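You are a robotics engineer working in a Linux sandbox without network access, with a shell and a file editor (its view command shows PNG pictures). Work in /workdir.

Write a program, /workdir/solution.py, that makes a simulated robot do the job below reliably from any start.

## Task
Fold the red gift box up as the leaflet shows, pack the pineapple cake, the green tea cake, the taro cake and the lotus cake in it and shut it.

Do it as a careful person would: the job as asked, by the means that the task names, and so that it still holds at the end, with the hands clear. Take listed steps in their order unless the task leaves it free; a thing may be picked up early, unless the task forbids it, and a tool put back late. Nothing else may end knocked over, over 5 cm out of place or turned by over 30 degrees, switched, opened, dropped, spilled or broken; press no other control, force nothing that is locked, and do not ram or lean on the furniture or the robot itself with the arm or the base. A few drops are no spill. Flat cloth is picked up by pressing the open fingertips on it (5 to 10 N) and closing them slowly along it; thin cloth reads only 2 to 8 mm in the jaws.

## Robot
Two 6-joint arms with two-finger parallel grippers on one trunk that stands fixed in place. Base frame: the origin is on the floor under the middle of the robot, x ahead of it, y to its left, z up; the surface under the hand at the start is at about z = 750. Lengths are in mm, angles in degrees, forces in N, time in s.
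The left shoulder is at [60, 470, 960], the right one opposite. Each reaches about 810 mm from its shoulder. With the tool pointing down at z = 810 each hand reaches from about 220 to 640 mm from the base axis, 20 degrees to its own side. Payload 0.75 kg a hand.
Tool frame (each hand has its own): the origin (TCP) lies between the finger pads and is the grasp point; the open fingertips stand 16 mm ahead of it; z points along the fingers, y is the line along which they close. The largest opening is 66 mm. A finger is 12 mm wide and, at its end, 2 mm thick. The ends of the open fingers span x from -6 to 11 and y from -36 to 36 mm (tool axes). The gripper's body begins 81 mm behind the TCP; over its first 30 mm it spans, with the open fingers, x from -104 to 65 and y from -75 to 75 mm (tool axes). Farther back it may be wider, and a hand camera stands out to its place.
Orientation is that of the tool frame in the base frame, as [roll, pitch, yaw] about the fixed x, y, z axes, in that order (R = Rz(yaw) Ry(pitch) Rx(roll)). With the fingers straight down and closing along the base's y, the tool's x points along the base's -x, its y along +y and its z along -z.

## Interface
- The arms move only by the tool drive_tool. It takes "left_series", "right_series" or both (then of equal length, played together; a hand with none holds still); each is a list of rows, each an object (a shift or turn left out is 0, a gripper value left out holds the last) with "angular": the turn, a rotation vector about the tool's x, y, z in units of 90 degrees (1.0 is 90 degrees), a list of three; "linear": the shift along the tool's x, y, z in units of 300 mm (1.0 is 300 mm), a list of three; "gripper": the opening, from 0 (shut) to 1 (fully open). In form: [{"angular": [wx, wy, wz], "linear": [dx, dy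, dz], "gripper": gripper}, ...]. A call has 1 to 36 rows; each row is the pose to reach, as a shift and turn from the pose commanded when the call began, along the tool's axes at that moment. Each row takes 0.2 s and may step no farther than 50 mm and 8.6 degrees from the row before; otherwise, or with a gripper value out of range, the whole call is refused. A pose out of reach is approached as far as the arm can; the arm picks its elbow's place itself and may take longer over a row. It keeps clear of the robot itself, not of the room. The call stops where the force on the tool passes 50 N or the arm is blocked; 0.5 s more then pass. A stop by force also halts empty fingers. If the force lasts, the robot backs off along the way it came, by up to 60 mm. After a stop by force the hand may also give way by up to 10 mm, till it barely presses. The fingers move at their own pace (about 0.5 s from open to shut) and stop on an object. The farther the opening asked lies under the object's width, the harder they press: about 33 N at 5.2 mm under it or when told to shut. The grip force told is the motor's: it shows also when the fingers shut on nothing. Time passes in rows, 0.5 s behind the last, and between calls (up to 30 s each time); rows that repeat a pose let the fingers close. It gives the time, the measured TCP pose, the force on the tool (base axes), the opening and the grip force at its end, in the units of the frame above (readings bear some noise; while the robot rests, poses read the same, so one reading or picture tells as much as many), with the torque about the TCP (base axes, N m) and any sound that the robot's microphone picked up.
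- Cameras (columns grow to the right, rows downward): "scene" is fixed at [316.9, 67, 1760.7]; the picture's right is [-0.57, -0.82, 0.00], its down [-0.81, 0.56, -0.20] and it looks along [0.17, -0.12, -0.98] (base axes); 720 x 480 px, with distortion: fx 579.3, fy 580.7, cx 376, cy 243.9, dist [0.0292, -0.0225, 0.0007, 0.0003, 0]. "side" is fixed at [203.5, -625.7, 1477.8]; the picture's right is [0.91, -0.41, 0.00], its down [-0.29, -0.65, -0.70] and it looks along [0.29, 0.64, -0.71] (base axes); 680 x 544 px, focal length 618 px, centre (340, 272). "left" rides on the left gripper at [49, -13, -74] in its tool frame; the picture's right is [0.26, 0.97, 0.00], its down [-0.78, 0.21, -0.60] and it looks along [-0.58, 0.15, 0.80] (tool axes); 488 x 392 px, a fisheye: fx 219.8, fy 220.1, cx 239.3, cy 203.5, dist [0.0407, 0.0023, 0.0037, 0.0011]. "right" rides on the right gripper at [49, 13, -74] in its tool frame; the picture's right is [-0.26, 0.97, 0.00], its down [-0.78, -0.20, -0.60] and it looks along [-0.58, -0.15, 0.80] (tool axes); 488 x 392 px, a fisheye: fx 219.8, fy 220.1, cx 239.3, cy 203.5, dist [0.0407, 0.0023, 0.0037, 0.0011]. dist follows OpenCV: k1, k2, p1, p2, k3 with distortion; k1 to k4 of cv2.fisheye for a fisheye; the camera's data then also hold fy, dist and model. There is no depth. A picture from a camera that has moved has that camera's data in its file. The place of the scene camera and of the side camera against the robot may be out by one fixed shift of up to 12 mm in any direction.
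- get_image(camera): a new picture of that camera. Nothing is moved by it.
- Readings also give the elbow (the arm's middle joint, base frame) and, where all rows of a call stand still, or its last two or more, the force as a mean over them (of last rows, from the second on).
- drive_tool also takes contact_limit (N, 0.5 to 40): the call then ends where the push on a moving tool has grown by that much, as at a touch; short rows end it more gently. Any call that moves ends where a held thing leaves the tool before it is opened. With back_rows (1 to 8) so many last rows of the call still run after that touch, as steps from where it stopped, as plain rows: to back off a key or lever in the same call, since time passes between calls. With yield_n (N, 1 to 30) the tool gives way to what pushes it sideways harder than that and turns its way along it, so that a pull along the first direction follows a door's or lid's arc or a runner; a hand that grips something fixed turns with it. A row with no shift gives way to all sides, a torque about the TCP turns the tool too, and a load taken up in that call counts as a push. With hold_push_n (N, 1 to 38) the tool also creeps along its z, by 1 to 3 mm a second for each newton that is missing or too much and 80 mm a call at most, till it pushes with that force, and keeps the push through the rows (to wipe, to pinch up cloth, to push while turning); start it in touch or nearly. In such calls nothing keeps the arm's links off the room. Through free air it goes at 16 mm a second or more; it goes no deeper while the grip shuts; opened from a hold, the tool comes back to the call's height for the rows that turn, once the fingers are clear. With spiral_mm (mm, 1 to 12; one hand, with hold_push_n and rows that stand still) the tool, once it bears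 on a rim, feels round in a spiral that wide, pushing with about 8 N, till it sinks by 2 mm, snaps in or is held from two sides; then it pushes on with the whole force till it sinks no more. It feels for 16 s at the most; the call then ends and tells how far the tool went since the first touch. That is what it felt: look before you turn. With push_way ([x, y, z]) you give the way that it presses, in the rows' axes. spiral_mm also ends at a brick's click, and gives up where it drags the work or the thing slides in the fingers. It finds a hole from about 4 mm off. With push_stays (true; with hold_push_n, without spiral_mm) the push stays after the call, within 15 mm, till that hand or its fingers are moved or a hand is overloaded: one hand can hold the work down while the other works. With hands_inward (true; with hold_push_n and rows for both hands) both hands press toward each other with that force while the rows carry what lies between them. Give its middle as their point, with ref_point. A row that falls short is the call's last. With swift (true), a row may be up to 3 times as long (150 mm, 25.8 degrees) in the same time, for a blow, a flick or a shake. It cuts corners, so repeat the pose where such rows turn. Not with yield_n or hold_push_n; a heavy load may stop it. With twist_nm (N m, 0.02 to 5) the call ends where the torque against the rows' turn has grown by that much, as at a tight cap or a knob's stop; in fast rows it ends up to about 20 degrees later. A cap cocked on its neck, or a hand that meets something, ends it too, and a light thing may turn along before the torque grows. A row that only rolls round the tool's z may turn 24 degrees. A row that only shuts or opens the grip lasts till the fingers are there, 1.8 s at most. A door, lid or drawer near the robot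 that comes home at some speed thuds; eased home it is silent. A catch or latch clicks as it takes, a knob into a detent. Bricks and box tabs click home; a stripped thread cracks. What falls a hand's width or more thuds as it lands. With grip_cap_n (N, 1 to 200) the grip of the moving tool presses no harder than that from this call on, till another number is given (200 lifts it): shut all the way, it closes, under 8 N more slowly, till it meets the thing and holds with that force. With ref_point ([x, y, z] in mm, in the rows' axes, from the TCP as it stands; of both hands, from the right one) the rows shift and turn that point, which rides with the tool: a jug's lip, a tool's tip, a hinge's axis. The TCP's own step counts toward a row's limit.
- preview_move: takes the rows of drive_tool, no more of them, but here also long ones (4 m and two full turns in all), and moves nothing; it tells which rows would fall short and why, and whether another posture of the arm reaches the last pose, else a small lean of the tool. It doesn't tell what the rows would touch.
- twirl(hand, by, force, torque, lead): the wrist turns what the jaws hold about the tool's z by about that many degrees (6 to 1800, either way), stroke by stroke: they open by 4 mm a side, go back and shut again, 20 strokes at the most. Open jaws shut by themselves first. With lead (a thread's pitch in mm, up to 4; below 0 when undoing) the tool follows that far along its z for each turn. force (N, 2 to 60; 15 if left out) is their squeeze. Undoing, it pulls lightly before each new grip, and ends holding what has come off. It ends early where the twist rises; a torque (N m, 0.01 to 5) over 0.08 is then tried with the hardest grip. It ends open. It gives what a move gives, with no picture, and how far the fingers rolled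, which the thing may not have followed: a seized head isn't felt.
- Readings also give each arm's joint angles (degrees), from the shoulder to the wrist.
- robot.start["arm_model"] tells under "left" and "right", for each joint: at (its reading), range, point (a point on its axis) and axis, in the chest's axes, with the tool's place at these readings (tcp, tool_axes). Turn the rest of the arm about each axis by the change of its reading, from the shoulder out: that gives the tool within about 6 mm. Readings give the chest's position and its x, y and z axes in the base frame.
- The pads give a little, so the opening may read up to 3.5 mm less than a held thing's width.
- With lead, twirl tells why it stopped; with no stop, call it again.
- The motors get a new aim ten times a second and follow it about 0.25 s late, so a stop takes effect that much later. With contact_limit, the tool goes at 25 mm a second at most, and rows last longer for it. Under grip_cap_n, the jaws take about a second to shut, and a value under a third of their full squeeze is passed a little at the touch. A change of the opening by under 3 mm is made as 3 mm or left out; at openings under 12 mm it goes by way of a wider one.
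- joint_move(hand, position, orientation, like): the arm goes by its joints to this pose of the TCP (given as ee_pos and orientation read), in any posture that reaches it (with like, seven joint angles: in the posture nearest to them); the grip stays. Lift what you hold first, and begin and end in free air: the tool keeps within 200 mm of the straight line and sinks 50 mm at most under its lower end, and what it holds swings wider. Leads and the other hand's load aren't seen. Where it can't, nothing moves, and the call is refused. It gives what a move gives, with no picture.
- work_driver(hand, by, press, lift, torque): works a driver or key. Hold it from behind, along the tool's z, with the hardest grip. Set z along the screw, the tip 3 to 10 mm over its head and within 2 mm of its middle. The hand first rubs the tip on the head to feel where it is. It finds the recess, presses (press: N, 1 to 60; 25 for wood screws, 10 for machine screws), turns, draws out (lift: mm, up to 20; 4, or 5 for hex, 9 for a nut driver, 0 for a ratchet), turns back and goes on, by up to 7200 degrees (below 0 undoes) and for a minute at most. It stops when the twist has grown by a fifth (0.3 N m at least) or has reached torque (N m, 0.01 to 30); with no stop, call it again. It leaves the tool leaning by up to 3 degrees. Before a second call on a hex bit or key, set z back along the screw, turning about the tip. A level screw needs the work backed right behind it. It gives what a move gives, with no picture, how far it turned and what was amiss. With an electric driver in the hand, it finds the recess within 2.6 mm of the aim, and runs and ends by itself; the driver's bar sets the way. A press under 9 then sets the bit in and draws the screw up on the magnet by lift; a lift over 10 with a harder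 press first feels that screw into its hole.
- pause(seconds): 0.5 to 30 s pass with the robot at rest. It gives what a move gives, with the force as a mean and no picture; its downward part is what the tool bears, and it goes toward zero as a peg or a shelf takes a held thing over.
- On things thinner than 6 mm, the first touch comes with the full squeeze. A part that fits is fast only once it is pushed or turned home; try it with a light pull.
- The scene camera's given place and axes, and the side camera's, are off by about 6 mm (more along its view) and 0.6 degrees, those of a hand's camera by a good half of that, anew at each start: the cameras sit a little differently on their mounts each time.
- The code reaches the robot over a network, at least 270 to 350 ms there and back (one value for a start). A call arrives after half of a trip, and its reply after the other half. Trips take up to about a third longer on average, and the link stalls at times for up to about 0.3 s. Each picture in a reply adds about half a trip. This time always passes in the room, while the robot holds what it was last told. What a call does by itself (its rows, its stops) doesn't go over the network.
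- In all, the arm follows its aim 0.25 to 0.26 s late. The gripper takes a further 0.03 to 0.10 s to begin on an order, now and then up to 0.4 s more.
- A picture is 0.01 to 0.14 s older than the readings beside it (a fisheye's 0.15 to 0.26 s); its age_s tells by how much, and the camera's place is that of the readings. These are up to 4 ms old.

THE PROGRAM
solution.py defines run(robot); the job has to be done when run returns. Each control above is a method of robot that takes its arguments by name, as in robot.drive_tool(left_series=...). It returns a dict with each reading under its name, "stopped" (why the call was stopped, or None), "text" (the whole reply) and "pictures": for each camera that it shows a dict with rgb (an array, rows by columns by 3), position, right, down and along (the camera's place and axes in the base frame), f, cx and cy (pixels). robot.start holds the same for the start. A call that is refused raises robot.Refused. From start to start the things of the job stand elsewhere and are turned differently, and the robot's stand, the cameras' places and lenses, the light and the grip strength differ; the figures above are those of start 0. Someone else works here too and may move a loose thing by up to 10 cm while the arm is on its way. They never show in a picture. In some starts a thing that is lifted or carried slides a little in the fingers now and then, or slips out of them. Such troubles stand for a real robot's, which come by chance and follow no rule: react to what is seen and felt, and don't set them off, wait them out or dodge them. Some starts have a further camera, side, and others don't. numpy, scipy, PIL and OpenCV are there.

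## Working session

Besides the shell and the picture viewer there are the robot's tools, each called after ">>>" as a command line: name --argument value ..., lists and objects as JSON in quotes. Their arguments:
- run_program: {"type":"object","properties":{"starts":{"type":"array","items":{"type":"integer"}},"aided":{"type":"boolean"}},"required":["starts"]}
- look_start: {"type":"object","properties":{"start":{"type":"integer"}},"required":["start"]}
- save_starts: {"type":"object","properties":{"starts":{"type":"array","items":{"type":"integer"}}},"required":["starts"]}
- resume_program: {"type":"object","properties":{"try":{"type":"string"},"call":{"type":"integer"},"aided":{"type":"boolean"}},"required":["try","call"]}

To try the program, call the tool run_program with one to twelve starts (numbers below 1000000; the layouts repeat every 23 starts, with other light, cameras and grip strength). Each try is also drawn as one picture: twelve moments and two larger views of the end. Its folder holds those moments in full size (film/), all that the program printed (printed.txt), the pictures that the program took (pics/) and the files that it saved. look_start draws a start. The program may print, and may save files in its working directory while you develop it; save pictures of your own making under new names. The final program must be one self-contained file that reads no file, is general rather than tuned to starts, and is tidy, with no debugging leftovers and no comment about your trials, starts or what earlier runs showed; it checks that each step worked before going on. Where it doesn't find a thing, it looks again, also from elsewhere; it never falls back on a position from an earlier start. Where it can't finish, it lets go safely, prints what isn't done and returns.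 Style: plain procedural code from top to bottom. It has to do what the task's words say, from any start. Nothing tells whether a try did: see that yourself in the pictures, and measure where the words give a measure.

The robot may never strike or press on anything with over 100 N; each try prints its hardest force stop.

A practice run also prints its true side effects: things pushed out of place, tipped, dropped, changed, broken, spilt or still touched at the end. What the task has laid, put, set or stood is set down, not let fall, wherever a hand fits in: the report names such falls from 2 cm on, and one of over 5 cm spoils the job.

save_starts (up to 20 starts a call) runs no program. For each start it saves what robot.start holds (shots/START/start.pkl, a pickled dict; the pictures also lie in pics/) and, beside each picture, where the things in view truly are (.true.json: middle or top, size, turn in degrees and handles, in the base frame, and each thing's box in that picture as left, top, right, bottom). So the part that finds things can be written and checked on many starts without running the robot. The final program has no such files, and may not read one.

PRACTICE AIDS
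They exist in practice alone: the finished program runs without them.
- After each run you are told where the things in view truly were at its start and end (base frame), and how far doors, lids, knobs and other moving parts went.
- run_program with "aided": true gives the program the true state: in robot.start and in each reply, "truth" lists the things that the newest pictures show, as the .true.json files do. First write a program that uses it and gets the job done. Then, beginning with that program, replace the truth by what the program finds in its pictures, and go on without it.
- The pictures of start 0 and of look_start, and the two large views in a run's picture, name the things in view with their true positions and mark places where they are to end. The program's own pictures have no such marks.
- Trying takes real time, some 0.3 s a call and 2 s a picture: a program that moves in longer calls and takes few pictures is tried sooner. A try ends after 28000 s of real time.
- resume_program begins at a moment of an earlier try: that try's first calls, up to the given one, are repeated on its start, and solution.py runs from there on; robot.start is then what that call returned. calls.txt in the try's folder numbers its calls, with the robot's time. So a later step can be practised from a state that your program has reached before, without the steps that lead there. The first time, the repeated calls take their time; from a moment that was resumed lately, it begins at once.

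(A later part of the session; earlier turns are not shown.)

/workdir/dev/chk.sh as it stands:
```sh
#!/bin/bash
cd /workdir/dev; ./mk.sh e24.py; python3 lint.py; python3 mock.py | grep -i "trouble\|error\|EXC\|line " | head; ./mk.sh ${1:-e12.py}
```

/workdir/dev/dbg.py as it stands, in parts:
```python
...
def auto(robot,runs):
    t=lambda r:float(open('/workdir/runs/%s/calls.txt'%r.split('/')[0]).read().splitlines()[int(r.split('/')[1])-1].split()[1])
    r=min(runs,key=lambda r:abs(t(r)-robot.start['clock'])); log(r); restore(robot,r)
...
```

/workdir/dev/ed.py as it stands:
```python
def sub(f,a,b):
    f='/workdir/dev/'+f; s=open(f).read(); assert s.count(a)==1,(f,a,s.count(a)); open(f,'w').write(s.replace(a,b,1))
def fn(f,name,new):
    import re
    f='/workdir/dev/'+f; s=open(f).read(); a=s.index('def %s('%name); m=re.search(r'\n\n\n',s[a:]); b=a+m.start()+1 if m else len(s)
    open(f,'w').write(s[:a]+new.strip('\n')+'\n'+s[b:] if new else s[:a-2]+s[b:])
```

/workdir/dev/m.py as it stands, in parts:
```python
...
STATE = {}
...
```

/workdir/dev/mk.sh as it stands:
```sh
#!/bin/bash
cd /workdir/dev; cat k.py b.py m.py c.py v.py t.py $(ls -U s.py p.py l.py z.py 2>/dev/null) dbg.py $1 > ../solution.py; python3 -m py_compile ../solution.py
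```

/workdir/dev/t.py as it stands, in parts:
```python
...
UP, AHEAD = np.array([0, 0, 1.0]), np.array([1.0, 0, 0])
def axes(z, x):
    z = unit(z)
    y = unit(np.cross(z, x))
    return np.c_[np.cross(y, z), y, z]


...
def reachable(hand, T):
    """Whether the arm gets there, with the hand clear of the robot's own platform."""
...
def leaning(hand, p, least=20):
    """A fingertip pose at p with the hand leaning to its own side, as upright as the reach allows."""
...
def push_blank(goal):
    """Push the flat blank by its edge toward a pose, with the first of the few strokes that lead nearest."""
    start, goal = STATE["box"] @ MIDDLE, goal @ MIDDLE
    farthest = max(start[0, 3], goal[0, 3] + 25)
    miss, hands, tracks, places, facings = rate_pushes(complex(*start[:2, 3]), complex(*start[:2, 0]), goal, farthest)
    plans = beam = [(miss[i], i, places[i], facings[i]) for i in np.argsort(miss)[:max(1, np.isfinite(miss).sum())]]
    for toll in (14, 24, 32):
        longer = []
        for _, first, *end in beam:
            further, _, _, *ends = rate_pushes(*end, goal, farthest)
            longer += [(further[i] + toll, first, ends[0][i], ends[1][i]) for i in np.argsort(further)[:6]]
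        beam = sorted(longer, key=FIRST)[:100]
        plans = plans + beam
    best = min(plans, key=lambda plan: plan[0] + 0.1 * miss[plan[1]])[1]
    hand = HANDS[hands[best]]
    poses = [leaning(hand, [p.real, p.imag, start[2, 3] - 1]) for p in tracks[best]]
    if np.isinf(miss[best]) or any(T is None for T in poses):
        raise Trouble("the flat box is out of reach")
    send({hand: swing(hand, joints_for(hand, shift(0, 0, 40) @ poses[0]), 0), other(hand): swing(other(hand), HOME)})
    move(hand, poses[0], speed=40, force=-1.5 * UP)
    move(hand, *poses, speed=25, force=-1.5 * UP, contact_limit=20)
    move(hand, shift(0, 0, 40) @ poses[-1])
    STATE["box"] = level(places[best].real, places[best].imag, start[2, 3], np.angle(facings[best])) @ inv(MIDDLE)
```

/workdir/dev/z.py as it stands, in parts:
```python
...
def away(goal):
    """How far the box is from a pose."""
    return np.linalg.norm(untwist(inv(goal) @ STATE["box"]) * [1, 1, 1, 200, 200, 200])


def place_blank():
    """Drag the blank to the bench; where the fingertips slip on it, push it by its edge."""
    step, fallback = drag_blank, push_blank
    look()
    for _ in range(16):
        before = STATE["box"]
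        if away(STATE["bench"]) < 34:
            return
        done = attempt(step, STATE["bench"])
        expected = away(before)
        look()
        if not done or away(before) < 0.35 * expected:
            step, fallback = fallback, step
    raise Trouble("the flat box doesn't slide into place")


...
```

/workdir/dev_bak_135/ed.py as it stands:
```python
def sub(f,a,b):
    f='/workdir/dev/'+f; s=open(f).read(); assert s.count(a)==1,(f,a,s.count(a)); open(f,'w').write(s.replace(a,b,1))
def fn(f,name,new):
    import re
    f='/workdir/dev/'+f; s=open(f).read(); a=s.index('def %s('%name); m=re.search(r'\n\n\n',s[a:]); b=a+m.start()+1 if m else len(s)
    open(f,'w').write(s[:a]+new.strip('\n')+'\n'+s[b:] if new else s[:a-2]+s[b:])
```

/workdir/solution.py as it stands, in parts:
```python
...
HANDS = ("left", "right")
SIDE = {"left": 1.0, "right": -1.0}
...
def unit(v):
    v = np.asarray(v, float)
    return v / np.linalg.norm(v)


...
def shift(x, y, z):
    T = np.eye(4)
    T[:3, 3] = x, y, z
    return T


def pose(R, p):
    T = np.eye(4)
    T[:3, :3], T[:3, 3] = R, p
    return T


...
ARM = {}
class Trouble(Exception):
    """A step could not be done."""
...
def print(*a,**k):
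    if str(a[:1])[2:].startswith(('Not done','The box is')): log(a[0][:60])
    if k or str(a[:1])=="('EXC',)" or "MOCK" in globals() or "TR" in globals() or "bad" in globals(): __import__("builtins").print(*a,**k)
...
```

```bash
cd /workdir/dev; cat s.py l.py
```

```text
# ---------------------------------------------------------------- folding

def other(hand):
    return HANDS[hand == "left"]


def go(hand, T, grip=None):
    """Swing the hand through the air to a pose."""
    send({hand: swing(hand, joints_for(hand, T), grip)})


def touching(hand, point, tilt, box=None):
    """The fingertips at a point in the box's frame, with the hand leaning to its own side."""
    T = leaning(hand, apply(STATE["box"] if box is None else box, point), tilt)
    if T is None:
        raise Trouble("the box is out of reach")
    return T


def hold(hand, u, v, tilt=25):
    """Press the card onto the table with the shut fingertips."""
    T = touching(hand, [u, v, CARD + 1.5], tilt)
    go(hand, shift(0, 0, 80) @ T, 0)
    send({hand: route(hand, [shift(0, 0, 10) @ T]) + route(hand, [T], 25) + route(hand, [T], force=-23 * UP)})


def let_go(hand, height=80):
    send({hand: route(hand, [ARM[hand]["aim"]]) + route(hand, [shift(0, 0, height) @ ARM[hand]["aim"]])})


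def step_back(hand):
    if ARM[hand]["aim"][2, 3] < STATE["box"][2, 3] + 80:
        let_go(hand)
    send({hand: swing(hand, HOME, 66)})


def crease(name, along=0.0):
    """Frame on the table under a crease of the flat blank, with x toward the flap's free edge."""
    _, axis, sense, at, _ = PANELS[name]
    return STATE["box"] @ (level(at, along, 0, np.pi * (sense > 0)) if axis else level(along, at, 0, sense * np.pi / 2))


def beside(frame, x, z, tilt, grip=0):
    """The hand, leaning away from a crease by tilt, with the inner edge of its lower fingertip at x, z."""
    T = frame @ shift(x, 0, z) @ turn(1, np.radians(tilt)) @ shift(-grip / 2, 0, 0)
    return T @ pose(axes(-UP, [0, -np.sign(frame[0, 1]), 0]), np.zeros(3))


def pry(hand, frame, length, angle):
    """Lift a flap that lies flat: a fingertip presses on its cut edge and carries that round the crease.

    The other hand, which holds the box down, leans against that push."""
    def play(stops):
        send({hand: [(command_for(hand, beside(frame, x, z, 9, 66), force), 66) for x, z, force in stops],
              holder: [(command_for(holder, ARM[holder]["aim"], -0.75 * (force @ out) * out - 24 * UP), 0) for _, _, force in stops]})

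    out, push, holder = frame[:3, 0], 9 + 200 / length, other(hand)
    go(hand, beside(frame, length + 3, 60, 9, 66), 66)
    move(hand, beside(frame, length + 3, 8, 9, 66))
    settle(hand)
    move(hand, beside(frame, length + 3, -1.5, 9, 66), speed=20, force=-3 * UP)
    for depth in (0, 0.7, 1.4, 2):
        play(3 * [(length - depth, depth - 1.5, -push * out - 2 * UP)])
        if (tip_pose(hand) - beside(frame, length, 0, 9, 66))[:3, 3] @ out < 1:
            break
    stops = [(length - x, z, -push * out - press * UP) for x, z, press in np.linspace((depth, depth - 1.5, 2), (2, 3, 0), 8)]
    for a in np.radians(angle) * np.array([0.07, 0.13, 0.22, 0.33, 0.46, 0.6, 0.74, 0.88, 1, 1]):
        c, s, radius = np.cos(a), np.sin(a), length - np.interp(a, [0, 0.2, 0.5, 1.1], [2, 3.5, 3.5, 1])
        stops.append((radius * c, radius * s, -(push - 1) * (c * out + s * UP) + min(200, 1000 * a) / length * (c * UP - s * out)))
    play(stops + [((length + gap) * c, (length + gap) * s, 0 * UP) for gap in (7, 15)])
    let_go(hand, 40)


def push_over(frame, length, angle):
    """Where the shut fingertips keep a flap at an angle: under its edge at first, then on its face."""
    tilt = np.interp(angle, [30, 80], [45, 30])
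    a, t = np.radians(angle), np.radians(tilt)
    under = np.clip((100 - tilt - angle) / 30, 0, 1)
    x, z = np.array([np.cos(a), np.sin(a)]) * (length - 10 * (1 - under)) + 3 * np.array([np.sin(a), -0.6 * np.cos(a)])
    return beside(frame, x - 14 * under * np.sin(t) + 3 * under, max(2.5, z + CARD / 2 - 14 * under * np.cos(t)), tilt)


def scoop(hand, frame, length, start, end):
    """Get the fingertips under a flap that is off the table, push it up and over to an angle, and ease it back."""
    out, rows = frame[:3, 0], []
    T = shift(*(22 * out)) @ push_over(frame, length, start - 3)
    go(hand, shift(0, 0, 60) @ T, 0)
    move(hand, T)
    settle(hand, 2)
    for a in np.linspace(start, end, 22):
        push = np.interp(a, [30, 140, 170], [160, 220, 480]) / length * (np.cos(np.radians(a)) * UP - np.sin(np.radians(a)) * out)
        rows.append((command_for(hand, push_over(frame, length, a), push - np.interp(a, [30, 70], [200, 0]) / length * out), 0))
    send({hand: 2 * rows[:1] + rows + rows[-1:]})
    move(hand, *[push_over(frame, length, a) for a in np.linspace(end, 0.4 * end, 8)])
    move(hand, ARM[hand]["aim"] @ shift(0, 0, -60))


def pinching(name, point, way, **folds):
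    """The fingertips on either face of a panel at a point of it, having come from its edge along way."""
    T = STATE["box"] @ panel_frames({**STATE["folds"], **folds})[name] @ shift(*point, CARD / 2)
    z = T[:3, :2] @ way
    x = np.cross(T[:3, 2], z)
    return pose(axes(z, -x * np.sign(x[0])), T[:3, 3])


def press_back_wall(hand, s):
    """Work the back wall up and right over, with the lid as its lever."""
    def at(back, slope):
        return pinching("lid", (0, 183), (0, -1), back=back, lid=slope - back)

    back = STATE["folds"]["back"]
    slope = back + STATE["folds"]["lid"]
    T = at(back, max(slope, 38))
    outside, inside = (pose(T[:3, :3], pinching("lid", (0, v), (0, -1))[:3, 3]) for v in (285, 245))
    hold(other(hand), 40 * s, -14, 15)
    go(hand, shift(0, 0, 60) @ outside, 66)
    move(hand, outside, inside, T)
    move(hand, grip=0)
    path = [(back, max(slope, 38))] + [step for step in ((45, 55), (70, 55), (120, 48), (170, 62)) if back < step[0]]
    rows = []
    for a in np.linspace(back, 172, 23):
        push = np.interp(a, [0, 60, 140, 170], [2, 7, 8, 13]) * (np.cos(np.radians(a)) * UP - np.sin(np.radians(a)) * STATE["box"][:3, 1])
        rows.append((command_for(hand, at(a, np.interp(a, *zip(*path))), push), 0))
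    send({hand: rows + rows[-1:]})
    move(hand, *[at(a, np.interp(a, [90, 170], [40, 62])) for a in np.linspace(172, 90, 8)])
    move(hand, grip=66)
    move(hand, ARM[hand]["aim"] @ shift(0, 0, -110))
    let_go(other(hand))


def lift_front_wall(hand, s):
    """Press the raised lid down, which tips the rest of the light blank up; take the front wall there, and crease it."""
    presser, folds = other(hand), STATE["folds"]
    lids = [panel_frames({name: share * angle for name, angle in folds.items()})["lid"] for share in np.linspace(1.3, 0.15, 6)]
    path = [touching(presser, apply(lid, [0, 180, CARD]), 15) for lid in lids]
    arc = [pinching("front", (28 * s, -84), (0, 1), front=a) for a in np.linspace(35, 85, 6)]
    T = pose(arc[0][:3, :3], apply(STATE["box"], [28 * s, -76, 2.4 * (folds["back"] + folds["lid"])]))
    send({presser: swing(presser, joints_for(presser, shift(0, 0, 30) @ path[0]), 0), hand: swing(hand, joints_for(hand, T @ shift(0, 0, -80)), 66)})
    move(presser, *path, speed=40)
    move(hand, T)
    move(hand, grip=0)
    move(presser, *path[::-1], shift(0, 0, 60) @ path[0])
    move(hand, *arc, speed=60, force=-4 * UP)
    move(hand, *arc[::-1])
    release(hand)


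def raise_lid(hand):
    """Crease the lid so that it stays off the table."""
    hold(other(hand), 0, 75)
    if STATE["folds"]["lid"] < 4:
        pry(hand, crease("lid"), 151, 70)
    else:
        scoop(hand, crease("lid"), 151, STATE["folds"]["lid"], 75)
    let_go(other(hand))


def press_front_wall(hand, s):
    hold(other(hand), 28 * s, 22, 40)
    scoop(hand, crease("front", 28 * s), 53, STATE["folds"]["front"], 165)
    let_go(other(hand))


def turn_box(goal):
    """Take the box by its front wall, drawing that upright, and slide it round on the table to a pose."""
    start = STATE["box"] @ shift(0, -34 * np.cos(np.radians(STATE["folds"]["front"])), 0)
    angle = untwist(inv(start) @ goal)[5]
    path = [shift(*(t * (goal - start)[:3, 3])) @ start @ turn(2, t * angle) for t in np.linspace(0, 1, 13)]
    choices = []
    for hand, u, slant, flip in itertools.product(HANDS, (0, -30, 30), (0, -0.25, 0.25, -0.5, 0.5), (1, -1)):
        grasp = pose(axes([slant, 0.035, -1], [flip, 0, 0]), [u, -54.7, 21.5])
        if all(reachable(hand, T @ grasp @ shift(0, 0, z)) for T in path for z in (3, -70)):
            wrist = max(abs(joints_for(hand, T @ grasp)[5]) for T in path)
            choices.append((abs(u) / 60 + abs(slant) + wrist, hand, grasp))
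    if not choices:
        raise Trouble("the box can't be turned from here")
    hand, grasp = min(choices, key=FIRST)[1:]
    go(hand, start @ grasp @ shift(0, 0, -70), 36)
    move(hand, start @ grasp)
    move(hand, grip=0)
    slide_box(hand, grasp, path)
    release(hand)


def fold_ear(hand, name):
    """Sweep an ear of a standing wall inward with the fingertips, far enough that it stays square."""
    s, end = -PANELS[name][2], 1 if name[0] == "b" else -1
    toward = -STATE["box"][0, :3]

    def at(angle, radius=38):
        F = panel_frames({**STATE["folds"], name: angle})[name]
        p = apply(F, [s * (85 + radius), end * 69, -np.interp(angle, [0, 90], [8, 4])])
        lean = [-s * np.interp(angle, [30, 130], [0.8, 0.5]), end * np.interp(angle, [70, 150], [0, 0.35]), -1]
        return tool([p[0], p[1], 14], lean, toward), STATE["box"][:3, :3] @ F[:3, 2]

    start = STATE["folds"][name] - 25
    go(hand, at(start, 65)[0] @ shift(0, 0, -90), 0)
    move(hand, at(start, 65)[0], at(start)[0])
    rows = []
    for angle in np.linspace(start, 152, 24):
        T, push = at(angle)
        rows.append((command_for(hand, T, 2 * push), 0))
    send({hand: rows})
    move(hand, at(140)[0], at(120)[0], at(100)[0], shift(0, 0, 70) @ at(90)[0])
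    STATE["folds"][name] = 88


def rolling(hand, n, keys):
    """Commands that lead the inner fingertip over the inner wall. Keys: fold angles, place on it, tilt, opening and forces."""
    s = -PANELS["outer" + n][2]
    frame = crease("outer" + n, 20)
    rows = []
    for A, B in zip(keys, keys[1:]):
        for outer, top, inner, radius, off, tilt, grip, push, drag in np.linspace(A, B, 7)[1:]:
            F = panel_frames({**FLAT, "outer" + n: outer, "top" + n: top, "inner" + n: inner})["inner" + n]
            x, _, z = apply(inv(frame) @ STATE["box"] @ F, [s * (148 + radius), 0, -off])
            rows.append((command_for(hand, beside(frame, x, z, tilt, -grip), (STATE["box"] @ F)[:3, :3] @ [s * drag, 0, push]), grip))
    return rows


def raise_side(hand, n):
    """Get the shut fingertips well under a side's lifted end, and push the side up against the ears."""
    frame = crease("outer" + n, 20)
    go(hand, beside(frame, 125, 80, 45), 0)
    move(hand, beside(frame, 125, 18, 45))
    keys = 2 * [[STATE["folds"][name + n] for name in ("outer", "top", "inner")] + [45, 6, 45, 0, 0, 0]]
    keys += [[8, 6, 44, 26, 2, 45, 0, 2, 0], [45, 10, 46, 24, 2, 35, 0, 2, 0], [92, 12, 55, 28, 2, 20, 0, 2, 0],
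             [92, 15, 70, 32, 2, 20, 0, 2, 0], [40, 8, 30, 32, 8, 35, 0, 0, 0]]
    send({hand: rolling(hand, n, keys)})
    move(hand, ARM[hand]["aim"] @ shift(0, 0, -50))


def lift_side(hand, n):
    """Take a side whose inner wall stands steeply by that wall, and draw it up against the ears."""
    def at(*angles):
        return pinching("inner" + n, (176 * SIDE[hand], 20), (-SIDE[hand], 0), **dict(zip(names, angles)))

    names = [name + n for name in ("outer", "top", "inner")]
    outer, top, inner = (STATE["folds"][name] for name in names)
    start = np.array([outer, top, max(inner, 46 - outer - top)])
    go(hand, shift(0, 0, 40) @ at(*start) @ shift(0, 0, -50), 50)
    move(hand, at(*start) @ shift(0, 0, -40), at(*start))
    move(hand, grip=0)
    move(hand, *[at(*angles) for angles in np.linspace(start, (92, 0, 0), 10)], speed=60, force=2 * UP)
    move(hand, at(70, 0, 15), at(46, 0, 28), speed=60)
    release(hand, 50)


def roll_side(hand, n, held=True):
    """One finger rolls a side's inner wall over the ears while the other scoops its outer wall upright; then they squeeze."""
    outer = STATE["folds"]["outer" + n]
    go(hand, beside(crease("outer" + n, 20), 135, 80, 45), 44)
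    rows = rolling(hand, n, [
        [outer, 0, 90 - outer, 45, 65, 45, 44, 0, 0], [outer, 0, 90 - outer, 20, 35, 45, 44, 0, 0],
        [outer, 0, 90 - outer, 20, 2, 45, 44, 0, 0], [75, 5, 55, 12, 2, 52, 52, 2, 0], [88, 12, 62, 22, 2, 52, 50, 2, 1],
        [90, 15, 80, 32, 2, 30, 42, 2, 1], [90, 20, 110, 40, 1, 10, 40, 2, 0], [90, 40, 120, 40, 0, 5, 24, 2, 2],
        [90, 55, 120, 40, 0, 0, 12, 0, 2]])
    send({hand: rows[:11]})
    if not held:
        hold_ears(other(hand), "+-"[n == "+"])
    send({hand: rows[11:]})
    move(hand, grip=0)
    if not 7 < STATE["reply"][hand + "_grip_width"] < 24:
        raise Trouble("the side wall isn't in the fingers")
    STATE["folds"].update({name + n: 90 for name in ("outer", "top", "inner", "fear", "bear")})


def tip_side(hand, n, grasp, angle, press, **options):
    """Tip the jaws that squeeze a side wall: inward they draw its inner wall down, outward they lift it."""
    corner, a = crease("outer" + n) @ shift(0, 0, 54), np.radians(angle)
    T = corner @ turn(1, -a) @ shift(-22 * np.sin(a), 0, 0) @ inv(corner) @ STATE["box"] @ grasp
    move(hand, T if reachable(hand, T) else ARM[hand]["aim"], speed=25, force=-press * UP, **options)


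def way_round(hand, grasp, press):
    """Poses by which the hand can slide the box round till the other hand reaches a pose on it."""
    start, side, path = STATE["box"], SIDE[hand], []
    for angle in np.radians(range(0, 170, 8)):
        T = shift(min(1, angle) * (max(365, STATE["bench"][0, 3] - 30) - start[0, 3]), 0, 0) @ start @ turn(2, -side * angle)
        aside = next((y for y in range(0, 200, 5) if reachable(hand, shift(3, side * (y - 3), 3) @ T @ grasp)), 200)
        path.append(shift(0, side * aside, 0) @ T)
        if reachable(other(hand), shift(12, 12 * side, -6) @ path[-1] @ press):
            return path
    raise Trouble("the side wall can't be turned to the other hand")


def slide_box(hand, grasp, path):
    move(hand, *[shift(0, 0, 1) @ T @ grasp for T in path], speed=90)
    settle(hand, 2)
    STATE["box"] = path[-1]


def press_fold(hand, n, grasp):
    """Turn the squeezed side wall toward the other arm, which lays its fingers on the wall's top and presses it home."""
    press = pose(axes([-0.79 * SIDE[hand], 0.43, -0.43], -UP), [82 * SIDE[hand], -37, 67]) @ shift(0, 0, 10)
    presser, path = other(hand), way_round(hand, grasp, press)
    slide_box(hand, grasp, path)
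    tip_side(hand, n, grasp, 13, 6)
    T = STATE["box"] @ press
    aside = shift(0, 60 * SIDE[presser], 10) @ T @ shift(0, 0, -25)
    go(presser, aside, 0)
    move(presser, shift(0, 0, 10) @ T)
    settle(presser)
    for push, squeeze, angle, pull in ((15, 14, 13, 6), (28, 10, 13, 6), (36, 200, 13, 22), (38, 200, 20, 22), (38, 6, 10, 6), (40, 200, 20, 24)):
        if not STATE["heard"]:
            move(presser, T, speed=25, force=-push * UP)
            tip_side(hand, n, grasp, angle, pull, grip_cap_n=squeeze)
    if STATE["heard"]:
        move(hand, grip=28)
        move(presser, force=-30 * UP)
    move(presser, T)
    move(presser, shift(0, 0, 10) @ T, aside)
    send({presser: swing(presser, HOME, 66)})
    tip_side(hand, n, grasp, 0, 0)
    move(hand, grip=0, grip_cap_n=16)
    slide_box(hand, grasp, path[::-1])


def latch_side(hand, n):
    """Rock the squeezed side wall till its tabs stand over their slots and click in; where that fails, press them in."""
    grasp = inv(STATE["box"]) @ ARM[hand]["aim"]
    grasp[::2, 3] = 85 * SIDE[hand], (tip_pose(hand) - STATE["box"])[2, 3]
    for angle, press in ((8, 10), (-3, 0), (8, 14), (14, 15), (19, 16), (23, 16)):
        if not STATE["heard"]:
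            tip_side(hand, n, grasp, angle, press)
    if STATE["heard"]:
        move(hand, grip=40)
    tip_side(hand, n, grasp, 0, 0)
    if not STATE["heard"]:
        step_back(other(hand))
        press_fold(hand, n, grasp)
    if not STATE["heard"]:
        hold(other(hand), -38 * SIDE[hand], -18, 20)
    release(hand, 60)
    step_back(other(hand))


def press_tops():
    """Lay the fingers across the tops of both side walls and press them home."""
    poses = {hand: tool([80 * s, 0, 63], [-0.87 * s, 0, -0.5], -UP) @ shift(0, 0, 14) for hand, s in SIDE.items()}
    send({hand: swing(hand, joints_for(hand, shift(0, 0, 30) @ T), 0) for hand, T in poses.items()})
    send({hand: route(hand, [T], 30) + route(hand, [T], force=-15 * UP) + 3 * route(hand, [T], force=-31 * UP)[-1:] for hand, T in poses.items()})
    send({hand: route(hand, [T]) + route(hand, [shift(0, 0, 40) @ T]) for hand, T in poses.items()})


def bring(goal):
    """Take the finished tray between the fingertips of both hands, and slide it to a pose."""
    def rows(hand, box, u, z, push):
        return route(hand, [touching(hand, [u * SIDE[hand], 0, z], 40, box)], 60, force=-push * SIDE[hand] * box[:3, 0])

    start = STATE["box"]
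    send({hand: swing(hand, joints_for(hand, touching(hand, [125 * SIDE[hand], 0, 60], 40)), 0) for hand in HANDS})
    for stop in ((start, 100, 25, 0), (start, 90, 25, 0), (start, 90, 25, 7), (blend(start, goal, 0.5), 90, 25, 7), (goal, 90, 25, 7),
                 (goal, 92, 25, 0), (goal, 125, 45, 0)):
        send({hand: rows(hand, *stop) for hand in HANDS})
    STATE["box"] = goal


def hold_ears(hand, n):
    """Press a fingertip on the slope of each ear, which draws the ears' walls upright and holds the box."""
    def at(share):
        goal = {"front": 97, "back": 95, "fear" + n: 93, "bear" + n: 93}
        frames = panel_frames({name: now + share * (goal.get(name, now) - now) for name, now in STATE["folds"].items()})
        a, b = (apply(frames[ear + n], [122 * SIDE[hand], v, CARD / 2]) for ear, v in (("fear", -96), ("bear", 96)))
        T = tool((a + b) / 2, np.cross(b - a, [1, 0, -0.18 * SIDE[hand]]), np.cross(UP, b - a) * SIDE[hand])
        return T, min(np.linalg.norm(b - a) - 4, 66)

    STATE["folds"].update({ear + n: min(STATE["folds"][ear + n] - 2, 82) for ear in ("fear", "bear")})
    T, grip = at(0)
    go(hand, shift(0, 0, 50) @ T, grip)
    move(hand, shift(0, 0, 6) @ T)
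    settle(hand)
    move(hand, T, speed=20, force=-8 * UP)
    push = -2.5 * SIDE[hand] * STATE["box"][:3, 0] - 14 * UP
    send({hand: [(command_for(hand, T, push), grip) for T, grip in map(at, np.r_[np.linspace(0, 1, 9), 1, 1])]})
    STATE["folds"].update(front=87, back=87)


def square_walls(hand, n):
    """One hand holds its side upright, which steadies the box and guides the ears there, while the other takes hold of the far ears."""
    def at(outer):
        return pinching("outer" + n, (131 * SIDE[hand], 0), (-SIDE[hand], 0), **{"outer" + n: outer})

    tips = at(STATE["folds"]["outer" + n])[:3, 3]
    edge = pinching("inner" + n, (199 * SIDE[hand], 0), (-SIDE[hand], 0))[:3, 3]
    T = pose(axes(tips - edge, -AHEAD), tips)
    go(hand, T @ shift(0, 0, -100), 50)
    move(hand, T)
    move(hand, grip=0)
    move(hand, at(70), at(80), at(90), speed=50, force=-5 * UP)
    hold_ears(other(hand), "+-"[n == "+"])
    move(hand, grip=44)
    move(hand, at(75) @ shift(0, 0, -20), T @ shift(0, 0, -85))


def release(hand, grip=30):
    move(hand, grip=grip)
    move(hand, ARM[hand]["aim"] @ shift(0, 0, -65), grip_cap_n=200)


# ---------------------------------------------------------------- the lid

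def lid_frame(panel, **folds):
    return STATE["box"] @ panel_frames({**STATE["folds"], **folds})[panel]


def astride(hand, frame, u, v, slant, off=0.0):
    """The fingertips on either side of a panel's plane, coming from the hand's own side."""
    s, a = SIDE[hand], np.radians(slant)
    return frame @ pose(axes([-s * np.cos(a), -np.sin(a), 0], [0, 45 - slant, 0]), [s * u, v, CARD / 2 + off])


def fold_wing(hand, name):
    """Lead a wing of the upright lid round its crease with one finger, while the other passes behind the lid."""
    def at(angle, radius=32):
        a = np.radians(angle)
        x, off = radius * np.cos(a) + 3.5 * np.sin(a), radius * np.sin(a) - 2 * np.cos(a)
        grip = 42 if angle < 100 else off + np.interp(angle, [120, 150], [8, 2])
        return astride(hand, lid_frame("lid"), 77 + x, 170, 25, off - grip / 2), grip

    start, end = min(STATE["folds"][name], 70) - 28, 157
    go(hand, shift(0, 0, 40) @ at(start, 70)[0], 42)
    move(hand, at(start, 70)[0], at(start)[0])
    settle(hand, 2)
    angles = np.r_[np.linspace(start, end, 22), end, end, np.linspace(end, 88, 8)]
    send({hand: [(command_for(hand, at(a)[0], 3 * lid_frame(name, **{name: a})[:3, 2]), at(a)[1]) for a in angles]})
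    move(hand, ARM[hand]["aim"] @ shift(0, 0, -70))
    STATE["folds"][name] = 90


def work_wing(hand, name):
    """One hand stands the lid upright and holds it across its flat tuck flap; the other folds its wing."""
    holder, rest = other(hand), STATE["folds"]["lid"]
    arc = [astride(holder, lid_frame("lid", lid=a), 5, 193, 78) for a in np.linspace(rest, 0, 6)]
    go(holder, arc[0] @ shift(0, 0, -110), 50)
    move(holder, arc[0])
    move(holder, grip=0)
    move(holder, *arc, speed=70, force=-10 * UP)
    STATE["folds"]["lid"] = 0
    fold_wing(hand, name)
    STATE["folds"]["lid"] = max(rest, -28)
    move(holder, astride(holder, lid_frame("lid"), 5, 193, 78), speed=70, force=-3 * UP)
    move(holder, grip=50)
    move(holder, ARM[holder]["aim"] @ shift(0, 0, -110))


def hold_tray():
    wall = touching("right", [-85, 0, 57], 38)
    go("right", shift(0, -10, 25) @ wall, 0)
    settle("right")
    move("right", wall, speed=30)
    move("right", force=-17 * UP)


def work_tuck():
    """Take the tuck flap by its faces and turn it round its crease."""
    lid, tuck = STATE["folds"]["lid"], STATE["folds"]["tuck"]
    arc = [astride("left", lid_frame("tuck", lid=a, tuck=b), 0, 221, 68) for a, b in
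           np.vstack([np.linspace((lid, tuck), (-48, 108), 10), np.linspace((-48, 108), (-30, 55), 5)])]
    hold_tray()
    go("left", arc[0] @ shift(0, 0, -90), 50)
    move("left", arc[0])
    settle("left", 2)
    move("left", grip=0)
    move("left", *arc, speed=70)
    move("left", grip=40)
    move("left", arc[-1] @ shift(0, 0, -70))
    let_go("right")
    STATE["folds"].update(lid=-30, tuck=55)


def lead_tuck():
    """Draw the lid down with one fingertip on its tuck flap and then the other on its top, and lead the flap in behind the front wall.

    The fingertips work close to the hand that holds the tray, so that the tray doesn't turn."""
    def at(lid, tuck, lean, off=0):
        R = turn(1, np.radians(lean))[:3, :3] @ axes([0, -0.58, -1], [0, -1, 0])
        p, across = apply(lid_frame("tuck", lid=lid, tuck=tuck), [-45, 242, -off]), -R[:, 1] * np.sign(R[0, 1])
        top = lid_frame("lid", lid=max(lid, 56))
        grip = min(66, (top[:3, 3] - p) @ top[:3, 2] / (across @ top[:3, 2])) if lid > 56 else 66
        return pose(R, p + grip / 2 * across + 3 * UP), grip

    lid, tuck = STATE["folds"]["lid"], STATE["folds"]["tuck"]
    first = at(lid, tuck, 0, 14)[0]
    go("left", shift(0, 0, 70) @ first, 66)
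    move("left", first)
    settle("left")
    keys = np.array([(lid, tuck, 0, 0, 0), (min(lid + 35, 54), max(tuck, 62), 0, 0, 0), (56, 85, 6, 3, 1), (59, 109, 14, 4, 2),
                     (59, 109, 14, 4, 2), (70, 106, 16, 4, 2), (75, 103, 14, 0, 4)])
    rows = {hand: [] for hand in HANDS}
    for A, B in zip(keys, keys[1:]):
        for lid, tuck, lean, push, press in np.linspace(A, B, 4 + int(np.abs(B - A).max() / 4))[1:]:
            T, grip = at(lid, tuck, lean)
            rows["left"].append((command_for("left", T, push * lid_frame("tuck", lid=lid, tuck=tuck)[:3, 2] - press * UP), grip))
            rows["right"].append((command_for("right", ARM["right"]["aim"], 0.7 * push * AHEAD - 17 * UP), 0))
    send(rows)


def work_lid():
    """One hand holds the tray while the other tucks the lid in; then the first presses the lid down."""
    hold_tray()
    if STATE["folds"]["lid"] < 68:
        lead_tuck()
    press_lid()


def press_lid():
    shut = touching("right", [-64, -10, 56], 38)
    move("right")
    move("right", shift(0, -26, 38) @ shut, shift(0, 0, 34) @ shut, shift(0, 0, 23) @ shut, speed=50)
    move("left", ARM["left"]["aim"] @ shift(0, 0, -90), speed=40)
    for z, highest in ((12, 23), (6, 17), (0, 6)):
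        move("right", shift(0, 0, z) @ shut, speed=25, force=(z - 12) * UP)
        if (tip_pose("right") - shut)[2, 3] > highest:
            raise Trouble("the lid doesn't go down")
    let_go("right")
    STATE["folds"].update(lid=90, tuck=90)
```

```bash
cd /workdir/dev; cat dbg.py e12.py e47.py; grep -n "CHECKP\|^>>\|TROUBLE" ../runs/133_start1018/log.txt | cut -c1-150 | head -60
```

```text
# ---- debug helpers
import pickle, time, traceback
def log(*a):
    with open('log.txt','a') as f: __import__('builtins').print(*a,file=f)
np.set_printoptions(suppress=True,linewidth=200,precision=1)
SHORT={'front wall':'front','back wall':'back','lid':'lid','tuck flap':'tuck'}
for _s,_n in (('right','+'),('left','-')):
    for _a,_b in (('outer wall','outer'),('wall top','top'),('inner wall','inner'),('front ear','fear'),('back ear','bear'),('lid wing','wing')): SHORT[_s+' '+_a]=_b+_n
class Counted:
    def __init__(s,r,n=0): s.r=r; s.n=n; s.start=r.start; s.truth={}; s.Refused=getattr(r,"Refused",KeyError)
    def __getattr__(s,k):
        def f(**kw):
            s.n+=1; r=getattr(s.r,k)(**kw)
            if k in('drive_tool','joint_move','pause'):
                for l in r['text'].splitlines():
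                    if not l.startswith(('clock','left_','right_','chest','left joints allow','right joints allow','stops so far')): log('   !',s.n,l)
            if k=='get_image':
                for t in r.get('truth',[]): s.truth[t['name']]=t
            return r
        return f
def checkpoint(name):
    st={k:v for k,v in STATE.items() if k not in('robot','views','pics')}
    pickle.dump((st,ARM,STATE['robot'].n),open(name+'.ck','wb')); name.isdigit() or log("CHECKPOINT",name,"call",STATE["robot"].n)
def restore(robot,path):
    st,arm,n=pickle.load(open('/workdir/runs/'+path+'.ck','rb')); STATE.update(st); ARM.update(arm); STATE['robot']=Counted(robot,n); STATE['views']=[]; STATE.setdefault('loose',{n for n in STATE['folds'] if n not in STATE.get('latched',[]) and n[:3]!='top'}); STATE['folds']={**FLAT,**STATE['folds']}; STATE['carrying']=False; STATE['talk']=0; [a.setdefault('guessed',False) for a in ARM.values()]
_k=[0]; _last={}
def peek(label,cams=('left','right','scene','side'),pics=None,extra=None):
    rb=STATE['robot']; ims=[]
    if not pics: rb.truth={}; pics=[snap(c) for c in cams if c in HANDS or c in STATE['fixed']]
    pics=[{k:v for k,v in p.items() if k not in('red','even','votes')} for p in pics]
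    for p in pics:
        im=p['rgb']; c=p['name']
        if c not in HANDS:
            m=apply(inv(p['pose'])@STATE['box'],[0,30,50]); u=project(p,m); s=400/(p['f']*400/m[2])
            im=cv2.warpAffine(im,np.array([[s,0,240-s*u[0]],[0,s,196-s*u[1]]]),(480,392),flags=cv2.INTER_CUBIC)
        ims.append((255*(im/255.)**0.7).astype(np.uint8))
    im=np.ascontiguousarray(np.hstack(ims)); cv2.putText(im,'%d %s'%(_k[0],label),(5,20),0,0.7,(0,0,255),2)
    cv2.imwrite('pk%02d.png'%_k[0],im[...,::-1])
    T=rb.truth; b=T.get('red gift box')
    pickle.dump((pics,T,{k:v for k,v in STATE.items() if k in('box','folds')},{h:(tip_pose(h),ARM[h]['q'],ARM[h]['grip']) for h in HANDS},extra),open('pk%02d.pkl'%_k[0],'wb'))
    log('#%d %s:'%(_k[0],label),' '.join('%s=%.0f'%x for x in sorted((SHORT[n[13:]],t['now']) for n,t in T.items() if 'now' in t and abs(t['now']-_last.get(n,0))>1.5)), '| box',b and '%d %d %d %d t%d'%(*b['centre'],b['yaw'],b['tilt'])); _k[0]+=1
    _last.update({n:t['now'] for n,t in T.items() if 'now' in t and abs(t['now']-_last.get(n,0))>1.5})
def where(h,label=''):
    with open('wh.pkl','ab') as f: pickle.dump((h,label,solve_joints(h,ARM[h]['command']),ARM[h]['q'],STATE['reply'][h+'_contact_force'],STATE['reply'][h+'_torque']),f)
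    B=STATE['box']; r=STATE['reply']
    log('  ',label,h[0],'at',(inv(B)@tip_pose(h))[:3,3],'aim',(inv(B)@ARM[h]['aim'])[:3,3],'F',np.array(r[h+'_contact_force'])@B[:3,:3],'w',r[h+'_grip_width'])
def print(*a,**k):
    if str(a[:1])[2:].startswith(('Not done','The box is')): log(a[0][:60])
    if k or str(a[:1])=="('EXC',)" or "MOCK" in globals() or "TR" in globals() or "bad" in globals(): __import__("builtins").print(*a,**k)
real_run=run
def run(robot):
    try: main(robot)
    except Exception: log(traceback.format_exc()[-700:]); print('EXC')
    checkpoint('end')
_look=look
def look(*s):
    if 'MOCK' in globals():
        send({h:swing(h,watching(h),66) for h in HANDS}); return 1
    rb=STATE['robot']; rb.truth={}; before=(STATE['box'],dict(STATE['folds'])); t0=time.process_time(); r=_look(*s); B=STATE['box']
    log('look %.2f (%.0fs) box'%(r,time.process_time()-t0),B[:3,3],'%.1f'%np.degrees(np.arctan2(B[1,0],B[0,0])),'moved',untwist(inv(before[0])@B)[[0,1,5]]*[1,1,57.3],' '.join('%s=%.0f'%(n,a) for n,a in sorted(STATE['folds'].items()) if abs(a)>2))
    peek('look',pics=STATE['pics'],extra=(before,s)); return r
_send0=send
def send(commands,**o):
    k=STATE.get('talk')
    if not k: return _send0(commands,**o)
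    n=max(map(len,commands.values()))
    for i in range(0,n,k):
        _send0({h:r[min(i,len(r)-1):i+k] for h,r in commands.items()},**o)
        for h in commands: where(h)
        if STATE.get('cams'): peek('t',STATE['cams'])
def traced(f,show=lambda r:''):
    def g(*a,**k):
        r=f(*a,**k); log('>',f.__name__,*[x for x in a if isinstance(x,str)],show(r),'call',STATE['robot'].n); return r
    g.__name__=f.__name__; return g
_attempt=attempt
def attempt(step,*a):
    def f(*a):
        try: step(*a)
        except Exception as e: log('TROUBLE',re.sub('the force on the tool passed its|\\(the readings.*','',str(e)),[x.name+':%d'%x.lineno for x in traceback.extract_tb(e.__traceback__)[1:]]); peek('trouble'); raise
    f.__name__=step.__name__
    if step is not stand_aside: checkpoint('%d'%STATE['robot'].n); log(">>",STATE["robot"].n,step.__name__,*[x for x in a if isinstance(x,str)])
    return _attempt(f,*a)
survey=traced(survey,str)
def cake_err(name,fit):
    t=STATE['robot'].truth.get(name+' cake')
    if not fit: return 'None'
    if not t: return str(fit[0][:2,3])
    return '%s err %s %.0f %s'%(fit[0][:2,3].round(),fit[0][:2,3]-t['centre'][:2],(np.degrees(np.arctan2(fit[0][1,0],fit[0][0,0]))-t['yaw']+90)%180-90,'' if fit[1]==FACES[0] else fit[1])
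def lean(p): return {k:v for k,v in p.items() if k not in('red','even','votes')}
_find_cakes=find_cakes
def find_cakes(names):
    t=time.process_time(); pics=_find_cakes(names)
    log('found (%.0fs, %d pics)'%(time.process_time()-t,len(pics)),*[n[0]+cake_err(n,STATE['cakes'][n]) for n in names])
    pickle.dump(([lean(p) for p in pics],STATE['box'],STATE['robot'].truth),open('over%d.pkl'%STATE['robot'].n,'wb')); return pics
_check_cake=check_cake
def check_cake(pic,name,xy,reach=22):
    r=_check_cake(pic,name,xy,reach)
    if reach==22:
        log('  near',name,cake_err(name,r and r[1:])); pickle.dump((lean(pic),name,xy,STATE['box'],STATE['robot'].truth),open('near%d.pkl'%STATE['robot'].n,'wb'))
    return r
_latch=latch_side
def latch_side(hand,n):
    log('>> w',STATE['reply'][hand+'_grip_width']); checkpoint('%d'%STATE['robot'].n); _latch(hand,n)
def auto(robot,runs):
    t=lambda r:float(open('/workdir/runs/%s/calls.txt'%r.split('/')[0]).read().splitlines()[int(r.split('/')[1])-1].split()[1])
    r=min(runs,key=lambda r:abs(t(r)-robot.start['clock'])); log(r); restore(robot,r)
_lg=let_go
def let_go(h,*a):
    if traceback.extract_stack()[-2].name=='press_lid': where(h,'lid')
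    _lg(h,*a)
def main(robot):
    real_run(Counted(robot))
def press_fold(hand, n, grasp):
    def rep(s): where('left',s);where('right'); peek(s,('left','right'))
    press = pose(axes([-0.79 * SIDE[hand], 0.43, -0.43], -UP), [82 * SIDE[hand], -37, 67]) @ shift(0, 0, 10)
    presser, path = other(hand), way_round(hand, grasp, press)
    slide_box(hand, grasp, path)
    tip_side(hand, n, grasp, 13, 6)
    T = STATE["box"] @ press
    aside = shift(0, 60 * SIDE[presser], 10) @ T @ shift(0, 0, -25)
    go(presser, aside, 0)
    move(presser, shift(0, 0, 10) @ T)
    settle(presser)
    STATE['x']=(grasp,T,aside,path); checkpoint('%d'%STATE['robot'].n); log('ck',STATE['robot'].n)
    move(presser, T, speed=25, force=-15 * UP)
    move(presser, T, speed=25, force=-38 * UP); rep('38 full')
    tip_side(hand, n, grasp, 13, 22); rep('push22')
    tip_side(hand, n, grasp, 21, 22); rep('tip21')
    move(presser, T, speed=25, force=-45 * UP); rep('45')
    move(hand, force=-22 * UP, grip_cap_n=10); rep('cap10')
def main(robot):
    auto(robot,RUNS); STATE['heard']=[]
    square_walls('left','+'); roll_side('left','+')
    grasp = inv(STATE["box"]) @ ARM['left']["aim"]
    grasp[::2, 3] = 85, (tip_pose('left') - STATE["box"])[2, 3]
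    tip_side('left','+',grasp,14,15); tip_side('left','+',grasp,0,0); step_back('right'); press_fold('left','+',grasp)
RUNS= ['116_start1003/275']
1:>> 2 find_blank
3:>> 44 clear_bench
5:>> 54 park taro
7:>> 74 park pineapple
9:>> 91 park green tea
11:>> 109 place_blank
14:>> 116 drag_blank
17:>> 127 push_blank
20:>> 138 drag_blank
23:>> 149 push_blank
26:>> 160 push_blank
29:>> 171 push_blank
32:>> 182 push_blank
35:>> 193 push_blank
38:>> 204 push_blank
40:TROUBLE stopped in row 4 (right hand): the force on the tool changed by as much as was asked; the commanded pose now lies on the row's line, as far
44:>> 223 drag_blank
47:>> 234 push_blank
49:TROUBLE stopped in row 4 (right hand): the force on the tool changed by as much as was asked; the commanded pose now lies on the row's line, as far
53:>> 253 drag_blank
56:>> 264 push_blank
58:TROUBLE stopped in row 4 (right hand): the force on the tool changed by as much as was asked; the commanded pose now lies on the row's line, as far
62:>> 283 drag_blank
65:>> 294 push_blank
67:TROUBLE stopped in row 4 (right hand): the force on the tool changed by as much as was asked; the commanded pose now lies on the row's line, as far
71:>> 313 drag_blank
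74:TROUBLE the flat box doesn't slide into place ['place_blank:1648']
77:CHECKPOINT end call 335
```

```bash
cd /workdir/dev; sed -n 11,48p ../runs/133_start1018/log.txt | grep -v "^#" | cut -c1-140
```

```text
>> 109 place_blank
look 0.84 (0s) box [ 404.5 -165.7  753.8] -56.0 moved [-0.2 -0.  -0. ] 
>> 116 drag_blank
look 0.87 (2s) box [ 407.  -159.3  753.8] -55.4 moved [   2.  -129.3  -55.4] 
>> 127 push_blank
look 0.85 (0s) box [ 400.8 -147.2  753.8] -55.1 moved [16.5 -9.8 -8.3] 
>> 138 drag_blank
look 0.87 (2s) box [ 403.6 -142.8  753.8] -54.1 moved [  -1.4 -112.8  -54.1] 
>> 149 push_blank
look 0.87 (0s) box [ 378.7 -109.2  753.8] -47.1 moved [-4.2 -9.7 -8.9] 
>> 160 push_blank
look 0.89 (0s) box [356.9 -80.6 753.8] -39.1 moved [ 16.  -14.3 -14. ] 
>> 171 push_blank
look 0.89 (0s) box [351.6 -79.7 753.8] -34.4 moved [-2.5 -2.3  0.4] 
>> 182 push_blank
look 0.89 (0s) box [327.2 -78.  753.8] -5.1 moved [-15.4 -13.4  -3.3] 
>> 193 push_blank
look 0.89 (0s) box [323.7 -77.6 753.8] -0.6 moved [-1.9 -1.2  0.2] 
>> 204 push_blank
   ! 208 stopped in row 4 (right hand): the force on the tool changed by as much as was asked; the commanded pose now lies on the row's line
TROUBLE stopped in row 4 (right hand): the force on the tool changed by as much as was asked; the commanded pose now lies on the row's line,
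look 0.89 (0s) box [323.8 -77.6 753.8] -0.6 moved [ 0.2  0.  -0. ] 
>> 223 drag_blank
look 0.89 (0s) box [329.  -74.3 753.8] -0.3 moved [-76.  -44.3  -0.3] 
>> 234 push_blank
   ! 238 stopped in row 4 (right hand): the force on the tool changed by as much as was asked; the commanded pose now lies on the row's line
```

```bash
cd /workdir/dev; cat > /tmp/e.py <<'E'
from ed import *
fn('t.py','leaning','''def leaning(hand, p, least=20, trail=(0, 0, 0)):
    """A fingertip pose at p with the hand leaning to its own side, as little as the reach allows, and toward trail."""
    for tilt in range(least, 56, 5):
        for ahead in (0, 0.2, 0.4):
            T = pose(axes(np.subtract([ahead, -SIDE[hand] * np.tan(np.radians(tilt)), -1], trail), -AHEAD), p)
            if T[2, 2] < -0.67 and reachable(hand, shift(8, -8 * SIDE[hand], -5) @ T) and reachable(hand, shift(0, 0, 40) @ T):
                return T
    return None
''')
sub('t.py','''    poses = [leaning(hand, [p.real, p.imag, start[2, 3] - 1]) for p in tracks[best]]
''','''    points = np.array([(p.real, p.imag, start[2, 3]) for p in tracks[best]])
    poses = [leaning(hand, p, 0, 0.4 * unit(points[-1] - points[0])) for p in points]
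''')
sub('t.py','''        raise Trouble("the flat box is out of reach")
''','''        raise Trouble("the flat box is out of reach")
    poses = [shift(0, 0, 5 * abs(T[2, 0]) - 1) @ T for T in poses]
''')
E
PYTHONPATH=. python3 /tmp/e.py; cat mock.py | head -40; cat > an42.py <<'E'
import sys; sys.path.insert(0,'..')
from solution import *
for h in HANDS: ARM[h]=dict(base=np.eye(4),offsets=np.zeros(6))
import builtins
for r in (450,500,550,600,640,680):
    for a in (25,45,65):
        d=np.array([np.cos(np.radians(a)),-np.sin(np.radians(a)),0]); p=np.array([60,470,750])+r*d; n=np.array([-d[1],d[0],0])
        out=[]
        for way in (0.6*d+0.8*n,0.6*d-0.8*n,n,-d,0*d):
            T=leaning('left',p,0,0.4*way)
            out.append('None' if T is None else '%4.0f/%4.0f'%(np.degrees(np.arcsin(T[:3,2]@d)),np.degrees(np.arcsin(T[:3,2]@way))))
        builtins.print(r,a,p[:2].round(),out)
E
./mk.sh e12.py && python3 an42.py
```

```text
import os,sys
os.makedirs('/tmp/mock',exist_ok=True); os.chdir('/tmp/mock')
exec(open('/workdir/solution.py').read()); exec(open('/workdir/dev/geo.py').read())
MOCK=True
class Mock:
    start={}; n=0; Refused=KeyError
    def drive_tool(s,**k): return {'stopped':None,'text':''}
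    pause=drive_tool
def note(r):
    for h in HANDS: ARM[h]['q']=ARM[h]['wanted']; r[h+'_contact_force']=[0,0,0]; r[h+'_grip_width']=max(8,ARM[h]['grip'])
    STATE['reply']=r
    return r
_send=send; _cf=command_for; _Q={}; _ims=[]
def command_for(h,T,f):
    C=_cf(h,T,f); _Q[C.tobytes()]=ARM[h]['wanted']; return C
def send(commands,**o):
    n=max(map(len,commands.values())); worst={}
    for i in sorted(set(range(0,n,2))|{n-1}):
        S={}
        for h in HANDS:
            if h in commands: C,g=commands[h][min(i,len(commands[h])-1)]; S[h]=arm_solids(h,_Q[C.tobytes()],g)
            else: S[h]=arm_solids(h,ARM[h]['wanted'],ARM[h]['grip'])
        res={'hands':(gap(S['left'],S['right']),10)}
        for h in commands:
            res['plat '+h]=(gap(S[h],PLAT),25)
            body=[s for s in S[h] if not s[0].startswith('fing')]
            res['table '+h]=(min((round(apply(T,s[0])[:,2].min()-STATE['box'][2,3]),k) for k,T,s in body),26)
            res['box '+h]=(gap(body,box_solids(STATE['folds'])),5)
            if any(f.name in('look','go') for f in traceback.extract_stack()): res['fing '+h]=(gap(S[h],box_solids(STATE['folds'])),10)
        for k,(g,lim) in res.items():
            if g[0]<lim and g<worst.get(k,(1e9,)): worst[k]=g+(f'{i+1}/{n}',)
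    if worst: print('  WARN',[f'{f.name}:{f.lineno}' for f in traceback.extract_stack()[1:-1] if f.name not in('move',)],worst)
    _send(commands,**o)
log=print; checkpoint=lambda n:0; where=lambda *a:0
def peek(l,*a):
    if 'v' in sys.argv: print(l,*[np.degrees(ARM[h]['q']).round() for h in HANDS])
    if l in sys.argv:
        S=sum((arm_solids(h,ARM[h]['wanted'],ARM[h]['grip']) for h in HANDS),[])+box_solids(STATE['folds'])
        _ims.append(np.hstack([draw(S,e) for e in ([0,0,1],[0,-1,.25],[1,.1,.3])]))
try: main(Mock()); print('mock ok')
450 25 [468. 280.] [' -13/ -22', ' -13/ -22', '  -0/ -22', '  27/ -27', '   0/   0']
450 45 [378. 152.] [' -13/ -22', ' -13/ -22', '   0/ -22', '  33/ -33', '   0/   0']
450 65 [250.  62.] [' -13/ -22', 'None', '   0/ -22', 'None', 'None']
500 25 [513. 259.] [' -13/ -22', ' -13/ -22', '  -0/ -22', '  22/ -22', '   0/   0']
500 45 [414. 116.] [' -13/ -22', ' -13/ -22', '   0/ -22', '  22/ -22', '   0/   0']
500 65 [271.  17.] [' -13/ -22', 'None', '   0/ -22', 'None', 'None']
550 25 [558. 238.] ['  -3/ -13', '  -3/ -19', '  -0/ -22', '  22/ -22', '   0/   0']
550 45 [449.  81.] ['  -6/ -11', '   2/ -23', '   0/ -22', '  22/ -22', '   0/   0']
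550 65 [292. -28.] ['  -4/  -0', 'None', '   0/ -22', 'None', '   0/   0']
600 25 [604. 216.] ['   7/  -3', '   8/ -12', '  10/ -17', '  22/ -22', '  10/   0']
600 45 [484.  46.] ['   6/  -1', '  12/ -10', '   8/ -14', '  22/ -22', '   8/   0']
600 65 [314. -74.] ['   5/   2', '   9/  -9', '  10/  -2', '  22/ -22', '   9/   0']
640 25 [640. 200.] ['None', '  18/   8', '  19/ -12', '  22/ -22', '  20/   0']
640 45 [513.  17.] ['  19/  -4', '  20/   0', '  19/ -10', '  22/ -22', '  19/   0']
640 65 [ 330. -110.] ['  19/   5', '  20/   1', '  18/  -6', '  22/ -22', '  18/   0']
680 25 [676. 183.] ['None', 'None', 'None', '  30/ -30', 'None']
680 45 [541. -11.] ['None', '  32/  18', 'None', '  33/ -33', '  31/   0']
680 65 [ 347. -146.] ['  33/   8', '  31/  12', '  34/ -13', '  32/ -32', '  30/   0']
```

```bash
cd /workdir/dev; cat > /tmp/e.py <<'E'
from ed import *
sub('t.py','''    poses = [leaning(hand, p, 0, 0.4 * unit(points[-1] - points[0])) for p in points]
    if np.isinf(miss[best]) or any(T is None for T in poses):
        raise Trouble("the flat box is out of reach")
''','''    for trail in (0.4, 0.2, 0):
        poses = [leaning(hand, p, 0, trail * unit(points[-1] - points[0])) for p in points]
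        if np.isfinite(miss[best]) and all(T is not None for T in poses):
            break
    else:
        raise Trouble("the flat box is out of reach")
''')
sub('t.py','''    """Push the flat blank by its edge toward a pose, with the first of the few strokes that lead nearest."""''',
'''    """Push the flat blank by its edge toward a pose, with the first of the few strokes that lead nearest.

    The fingertips trail behind the hand, so that they don't wedge against the table."""''')
sub('z.py','''    for _ in range(16):
        before = STATE["box"]
        if away(STATE["bench"]) < 34:''','''    for limit in np.interp(range(18), [8, 17], [34, 70]):
        before = STATE["box"]
        if away(STATE["bench"]) < limit:''')
E
PYTHONPATH=. python3 /tmp/e.py; cat > e48.py <<'E'
def main(robot):
    auto(robot,RUNS); place_blank()
RUNS=['133_start1018/109']
E
./chk.sh e48.py && echo built
```

```text
undefined set() unused set()
built
```

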